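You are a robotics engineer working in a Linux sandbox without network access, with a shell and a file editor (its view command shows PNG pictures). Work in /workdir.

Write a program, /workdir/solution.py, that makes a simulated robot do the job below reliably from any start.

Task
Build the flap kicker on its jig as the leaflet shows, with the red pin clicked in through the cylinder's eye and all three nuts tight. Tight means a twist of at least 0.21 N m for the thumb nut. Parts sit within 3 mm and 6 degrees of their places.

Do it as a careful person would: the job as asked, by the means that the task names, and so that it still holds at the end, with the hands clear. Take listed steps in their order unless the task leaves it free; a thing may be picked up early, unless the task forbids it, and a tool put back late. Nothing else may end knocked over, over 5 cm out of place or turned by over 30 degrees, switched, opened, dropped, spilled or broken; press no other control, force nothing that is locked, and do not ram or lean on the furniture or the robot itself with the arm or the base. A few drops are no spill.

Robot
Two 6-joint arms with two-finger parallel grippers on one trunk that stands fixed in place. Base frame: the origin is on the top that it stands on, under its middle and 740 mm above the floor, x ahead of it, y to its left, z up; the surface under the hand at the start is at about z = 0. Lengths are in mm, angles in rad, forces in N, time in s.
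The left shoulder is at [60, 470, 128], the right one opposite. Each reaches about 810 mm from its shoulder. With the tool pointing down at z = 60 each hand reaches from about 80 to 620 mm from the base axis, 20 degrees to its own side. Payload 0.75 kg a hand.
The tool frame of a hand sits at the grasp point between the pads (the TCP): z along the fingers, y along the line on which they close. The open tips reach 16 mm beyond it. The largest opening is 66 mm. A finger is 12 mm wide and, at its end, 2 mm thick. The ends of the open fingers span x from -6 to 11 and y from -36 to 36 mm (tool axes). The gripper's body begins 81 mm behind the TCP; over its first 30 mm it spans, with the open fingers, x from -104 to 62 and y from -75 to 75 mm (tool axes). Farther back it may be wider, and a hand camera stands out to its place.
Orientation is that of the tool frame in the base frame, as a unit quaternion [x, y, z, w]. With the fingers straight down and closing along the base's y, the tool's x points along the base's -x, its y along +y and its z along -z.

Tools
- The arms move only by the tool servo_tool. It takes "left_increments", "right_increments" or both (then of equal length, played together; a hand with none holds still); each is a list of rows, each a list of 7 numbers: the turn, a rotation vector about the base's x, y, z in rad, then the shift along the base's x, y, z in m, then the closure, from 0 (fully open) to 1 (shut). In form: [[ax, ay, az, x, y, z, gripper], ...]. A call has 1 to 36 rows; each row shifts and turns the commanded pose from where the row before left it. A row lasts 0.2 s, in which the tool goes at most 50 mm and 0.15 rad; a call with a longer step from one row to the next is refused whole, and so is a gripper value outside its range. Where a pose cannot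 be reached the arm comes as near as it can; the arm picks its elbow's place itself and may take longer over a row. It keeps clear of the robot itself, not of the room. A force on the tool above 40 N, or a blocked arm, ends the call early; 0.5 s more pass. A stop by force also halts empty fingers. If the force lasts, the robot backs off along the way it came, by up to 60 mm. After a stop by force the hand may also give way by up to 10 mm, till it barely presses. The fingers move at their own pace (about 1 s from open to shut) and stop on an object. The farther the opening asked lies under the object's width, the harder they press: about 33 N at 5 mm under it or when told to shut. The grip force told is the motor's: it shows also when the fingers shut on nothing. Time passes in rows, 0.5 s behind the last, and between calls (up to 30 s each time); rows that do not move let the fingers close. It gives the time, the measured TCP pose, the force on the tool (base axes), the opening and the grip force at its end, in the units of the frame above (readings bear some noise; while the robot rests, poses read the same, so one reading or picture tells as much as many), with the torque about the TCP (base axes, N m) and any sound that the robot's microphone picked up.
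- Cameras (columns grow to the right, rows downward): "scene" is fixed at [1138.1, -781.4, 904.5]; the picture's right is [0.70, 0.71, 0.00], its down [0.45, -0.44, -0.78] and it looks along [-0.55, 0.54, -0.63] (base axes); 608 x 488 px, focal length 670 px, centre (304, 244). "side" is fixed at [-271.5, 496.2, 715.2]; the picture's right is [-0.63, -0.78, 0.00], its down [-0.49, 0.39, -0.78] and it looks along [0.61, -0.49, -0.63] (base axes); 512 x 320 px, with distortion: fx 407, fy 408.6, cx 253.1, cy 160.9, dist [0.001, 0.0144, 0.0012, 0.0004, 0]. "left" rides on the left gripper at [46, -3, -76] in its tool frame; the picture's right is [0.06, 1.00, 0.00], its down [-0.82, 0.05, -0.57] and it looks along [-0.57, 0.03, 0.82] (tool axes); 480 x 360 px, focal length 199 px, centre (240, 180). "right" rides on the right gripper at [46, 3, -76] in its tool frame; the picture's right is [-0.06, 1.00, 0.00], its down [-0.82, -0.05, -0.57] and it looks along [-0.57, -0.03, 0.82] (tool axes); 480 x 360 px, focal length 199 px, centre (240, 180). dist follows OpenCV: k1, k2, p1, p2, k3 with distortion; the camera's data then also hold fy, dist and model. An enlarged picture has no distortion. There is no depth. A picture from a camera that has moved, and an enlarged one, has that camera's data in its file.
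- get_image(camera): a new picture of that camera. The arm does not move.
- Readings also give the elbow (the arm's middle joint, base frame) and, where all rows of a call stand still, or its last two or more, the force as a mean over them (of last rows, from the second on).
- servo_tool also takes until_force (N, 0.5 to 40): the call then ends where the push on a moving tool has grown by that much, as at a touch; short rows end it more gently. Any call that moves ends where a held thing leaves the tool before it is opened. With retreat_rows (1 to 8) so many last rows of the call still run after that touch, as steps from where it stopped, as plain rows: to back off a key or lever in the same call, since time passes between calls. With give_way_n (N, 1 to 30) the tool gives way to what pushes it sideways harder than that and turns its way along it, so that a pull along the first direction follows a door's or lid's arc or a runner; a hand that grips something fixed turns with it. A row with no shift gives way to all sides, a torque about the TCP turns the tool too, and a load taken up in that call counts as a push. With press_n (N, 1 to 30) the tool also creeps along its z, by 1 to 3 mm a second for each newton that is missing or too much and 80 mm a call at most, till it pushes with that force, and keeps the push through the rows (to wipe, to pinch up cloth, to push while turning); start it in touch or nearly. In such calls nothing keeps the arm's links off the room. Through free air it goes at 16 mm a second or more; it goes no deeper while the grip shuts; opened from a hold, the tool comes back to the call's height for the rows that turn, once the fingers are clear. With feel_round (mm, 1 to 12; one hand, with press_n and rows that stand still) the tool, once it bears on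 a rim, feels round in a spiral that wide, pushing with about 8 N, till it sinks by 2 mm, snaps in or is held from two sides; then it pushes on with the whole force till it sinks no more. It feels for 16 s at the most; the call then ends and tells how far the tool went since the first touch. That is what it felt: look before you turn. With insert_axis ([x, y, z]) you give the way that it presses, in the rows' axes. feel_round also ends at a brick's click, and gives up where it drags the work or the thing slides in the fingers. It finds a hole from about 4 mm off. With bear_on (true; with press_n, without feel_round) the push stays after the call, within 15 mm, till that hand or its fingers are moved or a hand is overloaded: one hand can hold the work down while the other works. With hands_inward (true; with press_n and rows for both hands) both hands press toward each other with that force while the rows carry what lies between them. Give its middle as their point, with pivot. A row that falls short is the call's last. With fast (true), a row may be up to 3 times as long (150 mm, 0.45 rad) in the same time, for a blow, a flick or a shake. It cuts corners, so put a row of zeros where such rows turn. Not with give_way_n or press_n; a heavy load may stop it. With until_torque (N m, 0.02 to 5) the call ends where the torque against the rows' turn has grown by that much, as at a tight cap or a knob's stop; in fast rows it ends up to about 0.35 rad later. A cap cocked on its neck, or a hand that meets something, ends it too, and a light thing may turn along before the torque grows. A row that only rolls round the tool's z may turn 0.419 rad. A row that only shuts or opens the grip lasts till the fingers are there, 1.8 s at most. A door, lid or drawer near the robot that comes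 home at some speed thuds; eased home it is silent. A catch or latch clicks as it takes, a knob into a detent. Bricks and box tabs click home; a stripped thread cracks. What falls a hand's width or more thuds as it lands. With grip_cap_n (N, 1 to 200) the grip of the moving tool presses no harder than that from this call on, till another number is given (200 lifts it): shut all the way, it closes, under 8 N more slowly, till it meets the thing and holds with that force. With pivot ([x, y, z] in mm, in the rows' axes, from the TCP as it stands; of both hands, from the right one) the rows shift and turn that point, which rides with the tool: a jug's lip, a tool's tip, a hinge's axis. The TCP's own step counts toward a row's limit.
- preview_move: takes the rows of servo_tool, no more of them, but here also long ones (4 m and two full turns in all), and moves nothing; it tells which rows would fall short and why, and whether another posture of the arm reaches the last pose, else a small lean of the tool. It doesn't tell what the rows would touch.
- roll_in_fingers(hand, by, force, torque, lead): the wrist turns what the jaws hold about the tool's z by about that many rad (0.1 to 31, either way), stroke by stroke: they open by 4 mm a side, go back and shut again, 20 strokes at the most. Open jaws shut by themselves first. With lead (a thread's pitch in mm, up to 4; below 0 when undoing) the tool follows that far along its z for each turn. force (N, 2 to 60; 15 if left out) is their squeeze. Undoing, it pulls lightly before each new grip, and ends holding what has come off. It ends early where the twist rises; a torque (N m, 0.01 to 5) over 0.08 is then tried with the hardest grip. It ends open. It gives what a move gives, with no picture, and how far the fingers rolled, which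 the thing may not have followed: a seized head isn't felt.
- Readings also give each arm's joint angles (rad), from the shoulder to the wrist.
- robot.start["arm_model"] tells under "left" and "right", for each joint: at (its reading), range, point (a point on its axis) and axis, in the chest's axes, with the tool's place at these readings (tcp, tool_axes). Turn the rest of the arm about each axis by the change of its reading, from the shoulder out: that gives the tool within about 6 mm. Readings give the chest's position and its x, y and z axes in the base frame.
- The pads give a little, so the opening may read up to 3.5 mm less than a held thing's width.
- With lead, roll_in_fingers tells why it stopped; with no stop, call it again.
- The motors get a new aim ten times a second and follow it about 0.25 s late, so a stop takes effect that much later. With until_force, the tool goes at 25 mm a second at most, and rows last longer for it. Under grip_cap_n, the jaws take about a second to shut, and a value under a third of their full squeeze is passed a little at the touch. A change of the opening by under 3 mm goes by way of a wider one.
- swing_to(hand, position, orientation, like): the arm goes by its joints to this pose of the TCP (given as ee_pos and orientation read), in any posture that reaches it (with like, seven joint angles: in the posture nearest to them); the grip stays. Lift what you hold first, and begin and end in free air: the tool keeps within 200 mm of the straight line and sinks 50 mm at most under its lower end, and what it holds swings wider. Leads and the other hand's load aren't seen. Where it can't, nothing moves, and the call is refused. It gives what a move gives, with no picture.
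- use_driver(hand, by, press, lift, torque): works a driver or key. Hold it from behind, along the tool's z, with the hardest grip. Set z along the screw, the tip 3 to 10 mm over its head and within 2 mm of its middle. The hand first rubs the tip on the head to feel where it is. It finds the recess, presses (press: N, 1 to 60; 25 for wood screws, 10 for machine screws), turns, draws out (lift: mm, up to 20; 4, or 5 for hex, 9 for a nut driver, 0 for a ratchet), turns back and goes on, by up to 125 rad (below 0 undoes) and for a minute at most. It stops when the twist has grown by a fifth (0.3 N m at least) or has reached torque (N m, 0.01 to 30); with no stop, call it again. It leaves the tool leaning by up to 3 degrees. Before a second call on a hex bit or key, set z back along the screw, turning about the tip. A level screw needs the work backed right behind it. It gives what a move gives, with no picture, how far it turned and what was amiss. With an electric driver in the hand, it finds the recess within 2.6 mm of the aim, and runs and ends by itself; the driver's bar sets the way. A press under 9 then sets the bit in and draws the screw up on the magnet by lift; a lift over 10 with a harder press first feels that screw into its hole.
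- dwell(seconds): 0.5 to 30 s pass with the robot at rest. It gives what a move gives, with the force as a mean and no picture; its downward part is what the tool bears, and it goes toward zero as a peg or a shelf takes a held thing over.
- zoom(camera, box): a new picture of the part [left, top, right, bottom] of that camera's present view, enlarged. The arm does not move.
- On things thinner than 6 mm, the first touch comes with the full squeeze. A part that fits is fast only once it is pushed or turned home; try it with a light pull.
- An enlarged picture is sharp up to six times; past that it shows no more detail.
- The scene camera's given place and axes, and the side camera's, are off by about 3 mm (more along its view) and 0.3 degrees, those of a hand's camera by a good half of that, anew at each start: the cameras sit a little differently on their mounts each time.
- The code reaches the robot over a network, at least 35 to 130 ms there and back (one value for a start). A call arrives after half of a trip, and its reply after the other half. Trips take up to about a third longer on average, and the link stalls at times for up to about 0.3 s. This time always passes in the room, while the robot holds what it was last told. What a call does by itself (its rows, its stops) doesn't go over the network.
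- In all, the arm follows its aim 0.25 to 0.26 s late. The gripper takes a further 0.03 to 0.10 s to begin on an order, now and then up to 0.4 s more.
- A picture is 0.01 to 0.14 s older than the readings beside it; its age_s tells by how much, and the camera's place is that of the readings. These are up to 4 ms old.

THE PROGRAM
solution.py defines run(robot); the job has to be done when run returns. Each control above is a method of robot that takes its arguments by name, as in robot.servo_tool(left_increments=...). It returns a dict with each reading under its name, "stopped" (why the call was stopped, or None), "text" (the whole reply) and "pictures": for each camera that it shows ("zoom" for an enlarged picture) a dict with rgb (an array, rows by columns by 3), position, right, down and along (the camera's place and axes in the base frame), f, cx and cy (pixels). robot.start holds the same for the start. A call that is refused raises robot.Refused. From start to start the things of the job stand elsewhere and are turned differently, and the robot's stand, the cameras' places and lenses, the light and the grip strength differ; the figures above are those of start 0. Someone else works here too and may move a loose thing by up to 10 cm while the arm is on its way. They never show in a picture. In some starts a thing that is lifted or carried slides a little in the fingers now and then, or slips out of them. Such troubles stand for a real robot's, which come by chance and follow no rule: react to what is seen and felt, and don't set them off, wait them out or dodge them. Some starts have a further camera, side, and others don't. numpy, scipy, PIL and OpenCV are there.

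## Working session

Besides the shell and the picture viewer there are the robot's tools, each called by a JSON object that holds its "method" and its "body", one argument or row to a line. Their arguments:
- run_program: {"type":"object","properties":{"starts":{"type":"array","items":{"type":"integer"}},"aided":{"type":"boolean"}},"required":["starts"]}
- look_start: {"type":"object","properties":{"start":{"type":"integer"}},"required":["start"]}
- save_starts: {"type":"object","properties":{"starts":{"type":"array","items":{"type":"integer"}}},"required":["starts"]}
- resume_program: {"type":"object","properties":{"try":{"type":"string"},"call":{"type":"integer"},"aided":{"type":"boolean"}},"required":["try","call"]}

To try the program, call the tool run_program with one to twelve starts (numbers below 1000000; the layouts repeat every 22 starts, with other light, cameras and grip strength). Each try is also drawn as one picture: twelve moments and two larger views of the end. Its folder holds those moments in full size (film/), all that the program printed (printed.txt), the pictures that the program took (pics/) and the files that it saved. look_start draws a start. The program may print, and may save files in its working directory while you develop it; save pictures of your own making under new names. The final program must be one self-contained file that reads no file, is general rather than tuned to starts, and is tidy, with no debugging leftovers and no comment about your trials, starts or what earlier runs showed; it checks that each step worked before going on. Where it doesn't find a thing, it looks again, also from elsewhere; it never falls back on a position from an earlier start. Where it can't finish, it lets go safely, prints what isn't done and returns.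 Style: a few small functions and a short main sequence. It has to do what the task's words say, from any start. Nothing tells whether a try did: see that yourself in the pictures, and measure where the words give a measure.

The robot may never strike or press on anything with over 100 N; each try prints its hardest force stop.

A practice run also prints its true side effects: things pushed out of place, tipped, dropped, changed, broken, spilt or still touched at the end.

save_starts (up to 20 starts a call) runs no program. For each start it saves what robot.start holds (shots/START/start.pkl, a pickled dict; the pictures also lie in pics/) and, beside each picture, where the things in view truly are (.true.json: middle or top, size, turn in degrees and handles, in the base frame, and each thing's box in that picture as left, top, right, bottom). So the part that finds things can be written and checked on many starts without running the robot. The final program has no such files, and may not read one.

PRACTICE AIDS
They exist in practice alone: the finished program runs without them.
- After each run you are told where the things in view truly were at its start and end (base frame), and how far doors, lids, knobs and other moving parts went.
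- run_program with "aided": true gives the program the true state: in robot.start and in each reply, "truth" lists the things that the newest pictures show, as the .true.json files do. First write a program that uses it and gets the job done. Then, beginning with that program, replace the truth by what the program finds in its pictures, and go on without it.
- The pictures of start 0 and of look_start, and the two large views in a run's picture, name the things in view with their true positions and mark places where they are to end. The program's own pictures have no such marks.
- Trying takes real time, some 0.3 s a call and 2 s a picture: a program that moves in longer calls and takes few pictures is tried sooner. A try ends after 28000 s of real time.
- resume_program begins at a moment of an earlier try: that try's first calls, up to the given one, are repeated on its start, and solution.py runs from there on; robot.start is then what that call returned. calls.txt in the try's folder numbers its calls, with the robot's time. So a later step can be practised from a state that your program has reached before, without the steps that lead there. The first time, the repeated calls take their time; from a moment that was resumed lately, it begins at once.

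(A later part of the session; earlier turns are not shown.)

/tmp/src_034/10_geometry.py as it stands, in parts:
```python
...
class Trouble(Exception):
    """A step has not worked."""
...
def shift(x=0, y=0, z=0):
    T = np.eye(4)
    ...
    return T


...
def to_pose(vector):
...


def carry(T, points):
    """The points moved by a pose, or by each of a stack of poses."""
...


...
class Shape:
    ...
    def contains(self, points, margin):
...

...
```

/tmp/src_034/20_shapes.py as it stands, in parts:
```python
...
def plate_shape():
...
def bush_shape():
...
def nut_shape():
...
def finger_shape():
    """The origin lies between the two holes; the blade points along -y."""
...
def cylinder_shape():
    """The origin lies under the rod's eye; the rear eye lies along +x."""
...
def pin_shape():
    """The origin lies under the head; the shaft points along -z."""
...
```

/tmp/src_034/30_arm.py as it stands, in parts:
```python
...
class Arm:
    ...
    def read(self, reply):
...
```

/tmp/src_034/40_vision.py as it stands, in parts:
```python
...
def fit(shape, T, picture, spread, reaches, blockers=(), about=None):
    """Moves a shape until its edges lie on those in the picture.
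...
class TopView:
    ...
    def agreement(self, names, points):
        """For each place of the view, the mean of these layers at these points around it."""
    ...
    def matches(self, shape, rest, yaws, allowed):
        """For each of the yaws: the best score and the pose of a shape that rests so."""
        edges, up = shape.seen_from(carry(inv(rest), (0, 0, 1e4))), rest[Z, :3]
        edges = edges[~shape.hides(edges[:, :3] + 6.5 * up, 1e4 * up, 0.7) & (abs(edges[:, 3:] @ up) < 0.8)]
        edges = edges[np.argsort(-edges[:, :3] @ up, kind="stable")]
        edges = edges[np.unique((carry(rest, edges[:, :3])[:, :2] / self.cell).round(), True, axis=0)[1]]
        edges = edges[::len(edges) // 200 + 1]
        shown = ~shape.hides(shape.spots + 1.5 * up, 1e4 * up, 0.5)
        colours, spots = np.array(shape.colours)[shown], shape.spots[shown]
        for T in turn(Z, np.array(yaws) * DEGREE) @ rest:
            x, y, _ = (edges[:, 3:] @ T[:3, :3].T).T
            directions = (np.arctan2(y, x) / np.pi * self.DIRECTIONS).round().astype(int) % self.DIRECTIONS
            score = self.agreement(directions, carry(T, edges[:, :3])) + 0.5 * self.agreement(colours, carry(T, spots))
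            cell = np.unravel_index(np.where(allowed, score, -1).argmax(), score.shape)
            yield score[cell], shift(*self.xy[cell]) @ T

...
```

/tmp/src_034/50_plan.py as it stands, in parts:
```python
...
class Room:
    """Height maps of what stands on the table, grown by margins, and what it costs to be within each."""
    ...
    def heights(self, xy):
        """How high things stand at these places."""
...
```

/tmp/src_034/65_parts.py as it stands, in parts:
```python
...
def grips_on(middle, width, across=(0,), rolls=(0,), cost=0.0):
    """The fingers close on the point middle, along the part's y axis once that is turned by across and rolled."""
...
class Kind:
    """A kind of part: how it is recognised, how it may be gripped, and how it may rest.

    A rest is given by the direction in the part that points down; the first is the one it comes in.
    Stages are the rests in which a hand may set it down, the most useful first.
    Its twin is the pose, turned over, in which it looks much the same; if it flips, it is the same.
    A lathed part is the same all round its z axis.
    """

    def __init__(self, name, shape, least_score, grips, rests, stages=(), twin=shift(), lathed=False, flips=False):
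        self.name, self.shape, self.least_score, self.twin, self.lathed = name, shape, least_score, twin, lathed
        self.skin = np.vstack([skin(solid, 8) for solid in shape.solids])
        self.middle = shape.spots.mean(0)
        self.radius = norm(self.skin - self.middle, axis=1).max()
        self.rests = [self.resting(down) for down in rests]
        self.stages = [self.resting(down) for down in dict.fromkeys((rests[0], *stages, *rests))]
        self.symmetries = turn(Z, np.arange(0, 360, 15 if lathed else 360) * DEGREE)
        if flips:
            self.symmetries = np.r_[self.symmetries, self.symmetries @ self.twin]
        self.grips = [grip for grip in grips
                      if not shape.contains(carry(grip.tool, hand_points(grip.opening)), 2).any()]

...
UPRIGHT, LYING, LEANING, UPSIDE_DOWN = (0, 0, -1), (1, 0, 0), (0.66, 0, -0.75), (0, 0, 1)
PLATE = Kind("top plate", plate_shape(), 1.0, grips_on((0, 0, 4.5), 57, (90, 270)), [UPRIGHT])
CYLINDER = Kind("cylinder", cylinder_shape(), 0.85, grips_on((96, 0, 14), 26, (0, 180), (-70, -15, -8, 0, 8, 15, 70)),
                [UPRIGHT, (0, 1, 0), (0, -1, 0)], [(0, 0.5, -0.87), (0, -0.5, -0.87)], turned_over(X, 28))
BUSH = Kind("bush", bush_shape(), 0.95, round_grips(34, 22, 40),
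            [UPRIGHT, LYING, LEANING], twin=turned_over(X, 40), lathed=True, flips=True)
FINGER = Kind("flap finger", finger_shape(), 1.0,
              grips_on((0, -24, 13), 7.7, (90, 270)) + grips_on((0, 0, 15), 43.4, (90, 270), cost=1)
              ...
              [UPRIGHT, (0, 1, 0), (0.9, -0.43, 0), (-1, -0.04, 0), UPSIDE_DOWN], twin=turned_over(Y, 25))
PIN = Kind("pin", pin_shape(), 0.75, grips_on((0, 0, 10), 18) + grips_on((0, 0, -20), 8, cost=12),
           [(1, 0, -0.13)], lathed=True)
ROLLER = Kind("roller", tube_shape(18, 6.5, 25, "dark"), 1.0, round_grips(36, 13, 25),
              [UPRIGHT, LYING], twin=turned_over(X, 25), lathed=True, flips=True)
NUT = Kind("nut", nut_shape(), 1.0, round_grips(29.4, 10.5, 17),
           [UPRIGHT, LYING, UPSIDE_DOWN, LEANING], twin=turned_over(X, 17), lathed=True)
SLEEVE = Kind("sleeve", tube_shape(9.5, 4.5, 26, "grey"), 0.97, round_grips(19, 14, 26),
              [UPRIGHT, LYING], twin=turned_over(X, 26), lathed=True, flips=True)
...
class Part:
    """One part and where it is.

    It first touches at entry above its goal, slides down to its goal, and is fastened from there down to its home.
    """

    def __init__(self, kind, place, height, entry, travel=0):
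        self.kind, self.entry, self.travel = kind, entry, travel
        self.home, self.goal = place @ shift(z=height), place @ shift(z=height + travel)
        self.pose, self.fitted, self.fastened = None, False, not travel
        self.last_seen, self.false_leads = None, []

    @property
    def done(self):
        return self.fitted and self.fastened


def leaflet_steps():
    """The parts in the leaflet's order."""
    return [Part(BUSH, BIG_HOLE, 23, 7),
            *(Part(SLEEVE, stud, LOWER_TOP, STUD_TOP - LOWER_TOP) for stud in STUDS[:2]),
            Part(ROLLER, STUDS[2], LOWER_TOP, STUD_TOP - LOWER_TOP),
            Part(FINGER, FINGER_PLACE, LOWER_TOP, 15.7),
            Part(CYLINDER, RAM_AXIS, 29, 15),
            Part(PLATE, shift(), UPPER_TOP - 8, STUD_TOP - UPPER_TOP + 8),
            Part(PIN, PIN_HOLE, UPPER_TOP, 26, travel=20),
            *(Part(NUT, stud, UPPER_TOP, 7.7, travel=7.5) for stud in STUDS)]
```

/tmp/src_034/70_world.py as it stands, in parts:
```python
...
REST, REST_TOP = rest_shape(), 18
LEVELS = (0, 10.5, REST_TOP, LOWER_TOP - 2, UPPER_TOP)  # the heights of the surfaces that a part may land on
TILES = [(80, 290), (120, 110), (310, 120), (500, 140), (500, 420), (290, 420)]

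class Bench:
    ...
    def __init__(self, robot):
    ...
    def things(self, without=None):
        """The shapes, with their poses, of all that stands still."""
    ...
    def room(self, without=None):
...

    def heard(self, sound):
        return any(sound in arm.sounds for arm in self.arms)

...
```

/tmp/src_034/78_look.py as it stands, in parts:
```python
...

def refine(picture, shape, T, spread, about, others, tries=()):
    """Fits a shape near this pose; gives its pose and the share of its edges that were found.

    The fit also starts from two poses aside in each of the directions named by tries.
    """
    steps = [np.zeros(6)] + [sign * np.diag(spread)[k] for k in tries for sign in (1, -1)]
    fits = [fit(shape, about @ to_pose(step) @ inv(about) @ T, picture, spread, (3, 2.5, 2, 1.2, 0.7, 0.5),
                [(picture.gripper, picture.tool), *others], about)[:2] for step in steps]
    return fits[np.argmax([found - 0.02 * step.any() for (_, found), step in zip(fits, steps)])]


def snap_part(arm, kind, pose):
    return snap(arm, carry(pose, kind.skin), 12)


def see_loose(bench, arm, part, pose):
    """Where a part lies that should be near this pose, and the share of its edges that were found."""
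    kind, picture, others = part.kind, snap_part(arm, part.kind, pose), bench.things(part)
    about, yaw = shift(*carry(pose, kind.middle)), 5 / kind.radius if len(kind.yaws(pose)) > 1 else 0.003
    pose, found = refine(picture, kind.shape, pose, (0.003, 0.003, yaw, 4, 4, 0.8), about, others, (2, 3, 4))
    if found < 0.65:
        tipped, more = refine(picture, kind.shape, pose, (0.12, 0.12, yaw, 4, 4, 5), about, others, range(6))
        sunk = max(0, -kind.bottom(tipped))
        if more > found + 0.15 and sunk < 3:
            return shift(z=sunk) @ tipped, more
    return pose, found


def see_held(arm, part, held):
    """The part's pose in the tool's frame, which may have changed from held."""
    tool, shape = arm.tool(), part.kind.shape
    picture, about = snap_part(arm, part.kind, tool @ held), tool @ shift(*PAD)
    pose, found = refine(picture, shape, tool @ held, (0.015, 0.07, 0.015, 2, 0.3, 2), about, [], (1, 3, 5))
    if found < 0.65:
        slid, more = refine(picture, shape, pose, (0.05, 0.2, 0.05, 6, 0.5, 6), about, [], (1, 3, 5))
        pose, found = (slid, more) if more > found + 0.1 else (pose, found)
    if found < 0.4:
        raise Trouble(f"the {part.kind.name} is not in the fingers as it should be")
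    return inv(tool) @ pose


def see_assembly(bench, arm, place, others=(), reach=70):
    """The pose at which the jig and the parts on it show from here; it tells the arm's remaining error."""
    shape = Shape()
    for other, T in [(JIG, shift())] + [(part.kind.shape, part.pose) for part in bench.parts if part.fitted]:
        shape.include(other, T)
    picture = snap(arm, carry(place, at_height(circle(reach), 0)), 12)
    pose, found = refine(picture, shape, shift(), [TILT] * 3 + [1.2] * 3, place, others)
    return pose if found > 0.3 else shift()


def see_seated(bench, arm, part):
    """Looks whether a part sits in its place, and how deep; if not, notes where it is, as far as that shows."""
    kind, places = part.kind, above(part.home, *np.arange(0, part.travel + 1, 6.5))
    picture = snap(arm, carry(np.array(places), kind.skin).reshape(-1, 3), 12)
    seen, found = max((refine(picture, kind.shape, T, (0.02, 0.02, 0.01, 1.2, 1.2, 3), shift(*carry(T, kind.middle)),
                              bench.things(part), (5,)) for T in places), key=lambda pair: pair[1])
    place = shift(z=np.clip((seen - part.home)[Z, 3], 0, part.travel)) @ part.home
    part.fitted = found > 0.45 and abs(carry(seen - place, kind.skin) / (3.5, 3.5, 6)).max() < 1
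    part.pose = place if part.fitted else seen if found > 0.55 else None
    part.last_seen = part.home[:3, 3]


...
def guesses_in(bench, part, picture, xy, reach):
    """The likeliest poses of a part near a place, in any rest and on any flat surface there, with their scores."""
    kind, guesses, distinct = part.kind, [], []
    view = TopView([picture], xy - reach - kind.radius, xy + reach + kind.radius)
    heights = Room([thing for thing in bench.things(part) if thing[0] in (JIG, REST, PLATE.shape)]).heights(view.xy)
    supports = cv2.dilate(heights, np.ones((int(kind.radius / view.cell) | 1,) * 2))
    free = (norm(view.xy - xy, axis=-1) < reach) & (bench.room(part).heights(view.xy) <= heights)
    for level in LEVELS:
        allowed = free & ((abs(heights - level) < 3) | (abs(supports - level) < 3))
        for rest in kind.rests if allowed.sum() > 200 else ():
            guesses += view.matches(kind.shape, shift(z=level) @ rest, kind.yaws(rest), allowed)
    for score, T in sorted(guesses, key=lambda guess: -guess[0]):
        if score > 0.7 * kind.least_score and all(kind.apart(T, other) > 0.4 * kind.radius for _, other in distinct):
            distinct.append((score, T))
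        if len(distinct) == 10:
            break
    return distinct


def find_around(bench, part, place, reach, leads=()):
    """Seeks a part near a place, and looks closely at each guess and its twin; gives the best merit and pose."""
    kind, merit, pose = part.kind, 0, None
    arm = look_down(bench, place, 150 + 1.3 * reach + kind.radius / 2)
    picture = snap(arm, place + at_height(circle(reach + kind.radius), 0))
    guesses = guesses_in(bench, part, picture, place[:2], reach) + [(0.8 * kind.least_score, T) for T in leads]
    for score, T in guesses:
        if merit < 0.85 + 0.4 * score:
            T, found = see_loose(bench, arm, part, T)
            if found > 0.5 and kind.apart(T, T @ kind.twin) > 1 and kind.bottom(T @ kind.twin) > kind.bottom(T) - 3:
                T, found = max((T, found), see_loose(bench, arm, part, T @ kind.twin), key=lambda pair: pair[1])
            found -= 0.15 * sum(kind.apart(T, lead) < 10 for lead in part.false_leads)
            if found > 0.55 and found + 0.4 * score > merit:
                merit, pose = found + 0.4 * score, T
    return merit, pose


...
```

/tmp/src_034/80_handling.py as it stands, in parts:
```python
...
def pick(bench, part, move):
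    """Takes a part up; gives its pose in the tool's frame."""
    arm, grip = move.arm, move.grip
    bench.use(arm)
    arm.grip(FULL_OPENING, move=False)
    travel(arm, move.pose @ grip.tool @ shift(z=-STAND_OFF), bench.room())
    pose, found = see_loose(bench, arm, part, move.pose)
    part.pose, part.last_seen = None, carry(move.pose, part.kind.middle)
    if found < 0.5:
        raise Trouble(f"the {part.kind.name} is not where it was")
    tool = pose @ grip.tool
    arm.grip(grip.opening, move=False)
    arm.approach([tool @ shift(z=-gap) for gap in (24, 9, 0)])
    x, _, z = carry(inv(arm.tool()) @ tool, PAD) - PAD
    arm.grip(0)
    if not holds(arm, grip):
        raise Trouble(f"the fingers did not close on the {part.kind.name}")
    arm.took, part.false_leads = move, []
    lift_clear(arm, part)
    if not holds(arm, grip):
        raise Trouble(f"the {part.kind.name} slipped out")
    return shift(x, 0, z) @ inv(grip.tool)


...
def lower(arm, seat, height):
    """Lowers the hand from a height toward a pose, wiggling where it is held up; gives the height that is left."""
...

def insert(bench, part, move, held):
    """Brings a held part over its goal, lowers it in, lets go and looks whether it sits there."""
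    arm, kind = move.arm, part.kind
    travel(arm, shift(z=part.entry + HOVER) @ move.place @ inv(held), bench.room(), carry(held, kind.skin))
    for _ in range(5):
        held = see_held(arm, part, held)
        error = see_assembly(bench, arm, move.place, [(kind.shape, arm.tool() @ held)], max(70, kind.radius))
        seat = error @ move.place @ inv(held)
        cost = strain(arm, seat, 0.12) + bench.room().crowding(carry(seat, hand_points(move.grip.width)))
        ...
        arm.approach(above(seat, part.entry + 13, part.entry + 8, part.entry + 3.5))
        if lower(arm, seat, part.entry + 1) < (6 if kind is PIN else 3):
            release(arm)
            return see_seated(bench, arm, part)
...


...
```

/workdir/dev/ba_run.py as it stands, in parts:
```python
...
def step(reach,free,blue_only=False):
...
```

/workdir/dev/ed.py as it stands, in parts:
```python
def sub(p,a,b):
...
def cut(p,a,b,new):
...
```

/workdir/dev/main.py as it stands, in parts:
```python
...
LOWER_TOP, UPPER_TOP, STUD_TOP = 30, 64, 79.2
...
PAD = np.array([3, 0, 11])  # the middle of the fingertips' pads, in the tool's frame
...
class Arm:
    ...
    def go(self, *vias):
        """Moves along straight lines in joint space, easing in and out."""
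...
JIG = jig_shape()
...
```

```bash
cd /workdir; python - <<'E'
exec(open('/workdir/dev/ed.py').read())
f='65_parts.py'
sub(f,'''    A rest is given by''','''    It counts as seen with at least this score in a view from above, and this share of its edges in a close look.
    A rest is given by''')
sub(f,'''def __init__(self, name, shape, least_score, grips, rests, stages=(), twin=shift(), lathed=False, flips=False):
        self.name, self.shape, self.least_score, self.twin, self.lathed = name, shape, least_score, twin, lathed
''','''def __init__(self, name, shape, least, grips, rests, stages=(), twin=shift(), lathed=False, flips=False):
        self.name, self.shape, self.twin, self.lathed = name, shape, twin, lathed
        self.least_score, self.least_found = least
''')
sub(f,'''PLATE = Kind("top plate", plate_shape(), 1.0, grips_on((0, 0, 4.5), 57, (90, 270)), [UPRIGHT])
CYLINDER = Kind("cylinder", cylinder_shape(), 0.85, grips_on((96, 0, 14), 26, (0, 180), (-70, -15, -8, 0, 8, 15, 70)),
''','''PLATE = Kind("top plate", plate_shape(), (1.0, 0.7),
             grips_on((1.6, 0, 1.5), 59, (90, 270)) + grips_on((1.2, 0, 4.5), 58, (90, 270), cost=14), [UPRIGHT])
CYLINDER = Kind("cylinder", cylinder_shape(), (0.85, 0.5),
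                grips_on((96, 0, 14), 26, (0, 180), (-70, -15, -8, 0, 8, 15, 70)),
''')
sub(f,'bush_shape(), 0.95,','bush_shape(), (0.95, 0.65),')
sub(f,'finger_shape(), 1.0,','finger_shape(), (1.0, 0.65),')
sub(f,'pin_shape(), 0.75,','pin_shape(), (0.75, 0.55),')
sub(f,'"dark"), 1.0,','"dark"), (1.0, 0.55),')
sub(f,'nut_shape(), 1.0,','nut_shape(), (1.0, 0.55),')
sub(f,'"grey"), 0.97,','"grey"), (0.97, 0.55),')
sub(f,'''and is fastened from there down to its home.
''','''and is fastened from there down to its home.
    Within leeway of its goal it is so well guided that it may be let go.
''')
sub(f,'''entry, travel=0):
        self.kind, self.entry, self.travel = kind, entry, travel''','''entry, travel=0, leeway=3):
        self.kind, self.entry, self.travel, self.leeway = kind, entry, travel, leeway''')
sub(f,'STUD_TOP - UPPER_TOP + 8),','STUD_TOP - UPPER_TOP + 8, leeway=8),')
sub(f,'26, travel=20)','26, travel=20, leeway=6)')

f='40_vision.py'
sub(f,'''            score = self.agreement(directions, carry(T, edges[:, :3])) + 0.5 * self.agreement(colours, carry(T, spots))
''','''            colour = self.agreement(colours, carry(T, spots))
            score = self.agreement(directions, carry(T, edges[:, :3])) + 0.5 * colour - 0.4 * (colour < 0.35)
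''')

f='70_world.py'
sub(f,'LEVELS = (0, 10.5, REST_TOP, LOWER_TOP - 2, UPPER_TOP)  # the heights of the surfaces that a part may land on',
      'LEVELS = (0, 10.5, REST_TOP, LOWER_TOP - 2, 46, UPPER_TOP, STUD_TOP)  # the heights at which a part may land')
sub(f,'TILES = [(80, 290), (120, 110), (310, 120), (500, 140), (500, 420), (290, 420)]',
      'TILES = [(80, 290), (120, 110), (310, 120), (500, 140), (500, 400), (290, 390), (410, 570), (220, 570)]')

f='78_look.py'
cut(f,'def refine(','def snap_part','''def refine(picture, shape, T, spread, about, others, tries=()):
    """Fits a shape near this pose; gives its pose and the share of its edges that were found.

    The fit also starts from two poses aside in each of the directions named by tries, and goes on so while that helps.
    """
    steps, best = [np.zeros(6)] + [sign * np.diag(spread)[k] for k in tries for sign in (1, -1)], (T, -1)
    for _ in range(5):
        fits = [fit(shape, about @ to_pose(step) @ inv(about) @ best[0], picture, spread, (3, 2.5, 2, 1.2, 0.7, 0.5),
                    [(picture.gripper, picture.tool), *others], about)[:2] for step in steps]
        which = np.argmax([found - 0.02 * step.any() for (_, found), step in zip(fits, steps)])
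        if fits[which][1] < best[1] + 0.03:
            break
        best = fits[which]
        if which == 0:
            break
    return best


''')
sub(f,'''    if found < 0.65:
        tipped, more''','''    if found < kind.least_found + 0.15:
        tipped, more''')
cut(f,'def see_held(','def see_assembly','''def see_held(arm, part, held, others=()):
    """The part's pose in the tool's frame, which may have changed from held."""
    tool, kind = arm.tool(), part.kind
    picture, about = snap_part(arm, kind, tool @ held), tool @ shift(*PAD)
    roll = 0.1 if kind is CYLINDER else 0.015  # its round barrel can roll between the pads
    pose, found = refine(picture, kind.shape, tool @ held, (roll, 0.07, 0.015, 2, 0.5, 2), about, others, (0, 1, 3, 5))
    if found < kind.least_found + 0.15:
        slid, more = refine(picture, kind.shape, pose, (3 * roll, 0.2, 0.05, 6, 1, 6), about, others, (1, 3, 5))
        pose, found = (slid, more) if more > found + 0.1 else (pose, found)
    if found < kind.least_found - 0.15:
        raise Trouble(f"the {kind.name} is not in the fingers as it should be")
    return inv(tool) @ pose


''')
sub(f,'''part.fitted = found > 0.45 and''','''part.fitted = found > kind.least_found and''')
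sub(f,'''seen if found > 0.55 else None''','''seen if found > kind.least_found + 0.05 else None''')
sub(f,'''    free = (norm(view.xy - xy, axis=-1) < reach) & (bench.room(part).heights(view.xy) <= heights)
    for level in LEVELS:
        allowed = free & ((abs(heights - level) < 3) | (abs(supports - level) < 3))
''','''    floors = np.where(norm(view.xy - xy, axis=-1) < reach, bench.room(part).heights(view.xy), np.inf)
    for level in LEVELS:
        allowed = (floors < level + 3) & (level < supports + 3)
''')
sub(f,'''    heights = Room([thing for thing in bench.things(part) if thing[0] in (JIG, REST, PLATE.shape)]).heights(view.xy)
    supports = cv2.dilate(heights, np.ones((int(kind.radius / view.cell) | 1,) * 2))
''','''    flats = Room([thing for thing in bench.things(part) if thing[0] in (JIG, REST, PLATE.shape)])
    supports = cv2.dilate(flats.heights(view.xy), np.ones((int(kind.radius / view.cell) | 1,) * 2))
''')
sub(f,'''            if found > 0.55 and found + 0.4 * score > merit:''','''            if found > kind.least_found and found + 0.4 * score > merit and not bench.clashes(part, T):''')
f='70_world.py'
sub(f,'''    def heard(self''','''    def clashes(self, part, pose):
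        """Whether a part at this pose would reach deep into something else."""
        return any(shape.contains(carry(inv(T) @ pose, part.kind.skin), -4.5).any() for shape, T in self.things(part))

    def heard(self''')

f='80_handling.py'
sub(f,'''    if found < 0.5:
        raise Trouble(f"the {part.kind.name} is not where''','''    if found < part.kind.least_found:
        raise Trouble(f"the {part.kind.name} is not where''')
sub(f,'''        if lower(arm, seat, part.entry + 1) < (6 if kind is PIN else 3):
''','''        if lower(arm, seat, part.entry + 1) < part.leeway and not hangs(bench, arm, part, held, seat):
''')
sub(f,'''def insert(bench''','''def hangs(bench, arm, part, held, seat):
    """Whether a long part has tipped in the fingers, so that one end of it has not gone in."""
    if part.kind.lathed:
        return False
    rise = arm.tool() @ see_held(arm, part, held, bench.things(part)) - seat @ held
    return carry(rise, part.kind.skin)[:, Z].max() > part.entry - 5


def insert(bench''')
E
dev/build.sh; grep -n "def carry" -A4 src/10_geometry.py; grep -n "+= *\|def table_view" -A2 src/70_world.py | head; OMP_NUM_THREADS=1 python dev/t_pl.py | cut -c1-200 | sed 's/| r take 10000.0[^|]*//'; cat dev/t_spot2.py
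```

```text
62:def carry(T, points):
63-    """The points moved by a pose, or by each of a stack of poses."""
64-    moved = np.atleast_2d(points) @ np.swapaxes(T[..., :3, :3], -1, -2) + T[..., None, :3, 3]
65-    return moved[..., 0, :] if np.ndim(points) == 1 else moved
66-
53:def table_view(bench, pictures):
54-    x, y = bench.arms[0].base[:2, 3]
55-    return TopView(pictures, (x - 60, y - 640), (x + 740, y + 640))
--
63:    bench.scenery += [(REST, part.pose) for part in bench.parts if part.kind is PLATE and part.pose is not None]
64-    score, T = view.search(block, shift(), range(0, 90, 6), bench.room().heights(view.xy) == 0)
65-    if score > 1.1:
--
92:        pictures += survey(bench, arm)
93-    view = table_view(bench, pictures)
 0 [255 -50] | l take    2.5 put    1.0 tilt 5 reach 381 555 q2 0.99 min take 2
 1 [ 205 -100] | l take    2.6 put    1.3 tilt 10 reach 424 588 q2 0.86 min take 2
 2 [255 -50] | l take    2.5 put    1.0 tilt 5 reach 351 555 q2 0.99 min take 2
 3 [255  50] | l take    6.4 put    2.3 tilt 0 reach 396 463 q2 1.47 min take 5
 4 [255 -50] | l take    2.4 put    1.0 tilt 5 reach 389 555 q2 0.99 min take 2
 5 [ 205 -100] | l take    7.6 put    2.9 tilt 25 reach 448 588 q2 1.31 min take 5
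 6 [255  50] | l take    6.8 put    1.9 tilt 0 reach 290 463 q2 1.50 min take 7
 7 [255 -50] | l take    2.5 put    1.0 tilt 5 reach 368 555 q2 0.99 min take 2
 8 [255 -50] | l take    6.7 put    2.3 tilt 0 reach 375 555 q2 0.88 min take 6
 9 [255 -50] | l take    2.5 put    1.0 tilt 5 reach 434 555 q2 0.99 min take 2
10 [255  50] | l take    6.5 put    2.3 tilt 0 reach 288 463 q2 1.47 min take 6
11 [255  50] | l take    2.5 put    0.9 tilt 5 reach 331 463 q2 1.56 min take 2
12 [255  50] | l take    2.6 put    0.9 tilt 5 reach 290 463 q2 1.56 min take 2
13 [255 -50] | l take    2.5 put    1.0 tilt 5 reach 365 555 q2 0.99 min take 2
14 [255 -50] | l take    2.5 put    1.0 tilt 5 reach 425 555 q2 0.99 min take 2
15 [255 -50] | l take    2.4 put    1.0 tilt 5 reach 454 555 q2 0.99 min take 2
16 [ 205 -100] | l take    6.6 put    1.3 tilt 10 reach 435 588 q2 0.86 min take 5
17 [255 -50] | l take    2.5 put    1.0 tilt 5 reach 420 555 q2 0.99 min take 2
18 [ 255 -150] | r take    7.9 put    1.4 tilt 20 reach 600 375 q2 1.62 min take 7| l take    7.6 put    3.2 tilt 25 reach 460 650 q2 0.83 min take 2
19 [255  50] | l take    2.5 put    0.9 tilt 5 reach 297 463 q2 1.56 min take 2
20 [ 255 -150] | l take    7.7 put    3.2 tilt 25 reach 458 650 q2 0.83 min take 2
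21 [255 -50] | l take    2.5 put    1.0 tilt 5 reach 407 555 q2 0.99 min take 2
[   9. -559.] [621. 563.]
exec(open('/workdir/dev/load.py').read())
import glob
runs=[r.split('/')[-1] for a in sys.argv[1:] for r in sorted(glob.glob('/workdir/runs/'+a))]
for run in runs:
    i=int(run.split('start')[1]); b,P=survey_of(run); t0=time.time(); v=table_view(b,P); f=fake_bench(i%22); spot_scenery(b,v); s=''
    for kinds in ([CYLINDER], [FINGER], [PIN], [BUSH, ROLLER, NUT, SLEEVE]): spot_parts(b,v,kinds)
    for p in b.parts:
        if p.pose is None: s+=f' {p.kind.name}:None'; continue
        d=[norm(carry(p.pose,p.kind.middle)[:2]-carry(q.pose,q.kind.middle)[:2]) for q in f.parts if q.kind is p.kind and q.pose is not None]
        if not d or min(d)>(25 if p.kind is PIN else 12): s+=f' {p.kind.name}:{(p.pose[:2,3]+jig0(i)).round()}'
    print(i,s,round(time.time()-t0),end=' | ',flush=True)
```

```bash
cd /workdir; ls; ls dev; wc -l src/*
```

```text
dev
pics
runs
shots
solution.py
src
start0
__pycache__
ba.py
ba_init.py
ba_out.pkl
ba_pts.py
ba_run.py
build.sh
cal0.pkl
calib_d.py
ed.py
geo.py
harness.py
jigs.pkl
jigsearch_g.py
kin.py
lab.py
leaflet_mosaic.png
lg.sh
lib0.py
load.py
m.py
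main.py
meas.py
meas2.py
meas3.py
mont.py
old
pc.py
res.sh
resume.py
spy.py
sum.sh
t_bolt.py
t_col.py
t_cov.py
t_cross.py
t_det.py
t_det2.py
t_foot.py
t_found.py
t_held.py
t_held2.py
t_held3.py
t_j.py
t_j2.py
t_j3.py
t_loose.py
t_mc.py
t_mos.py
t_pl.py
t_pl2.py
t_plan.py
t_play.py
t_play2.py
t_play3.py
t_self.py
t_share.py
t_spot.py
t_spot2.py
t_stop.py
t_survey.py
t_tw.py
tight.py
tight2.py
truth.py
upto.py
v0.py
v034.py
whole.py
  161 src/10_geometry.py
  205 src/20_shapes.py
  176 src/30_arm.py
  199 src/40_vision.py
  133 src/50_plan.py
   74 src/60_calib.py
  116 src/65_parts.py
   98 src/70_world.py
   68 src/75_grips.py
  148 src/78_look.py
  141 src/80_handling.py
   96 src/85_fasten.py
   36 src/90_run.py
 1651 total
```

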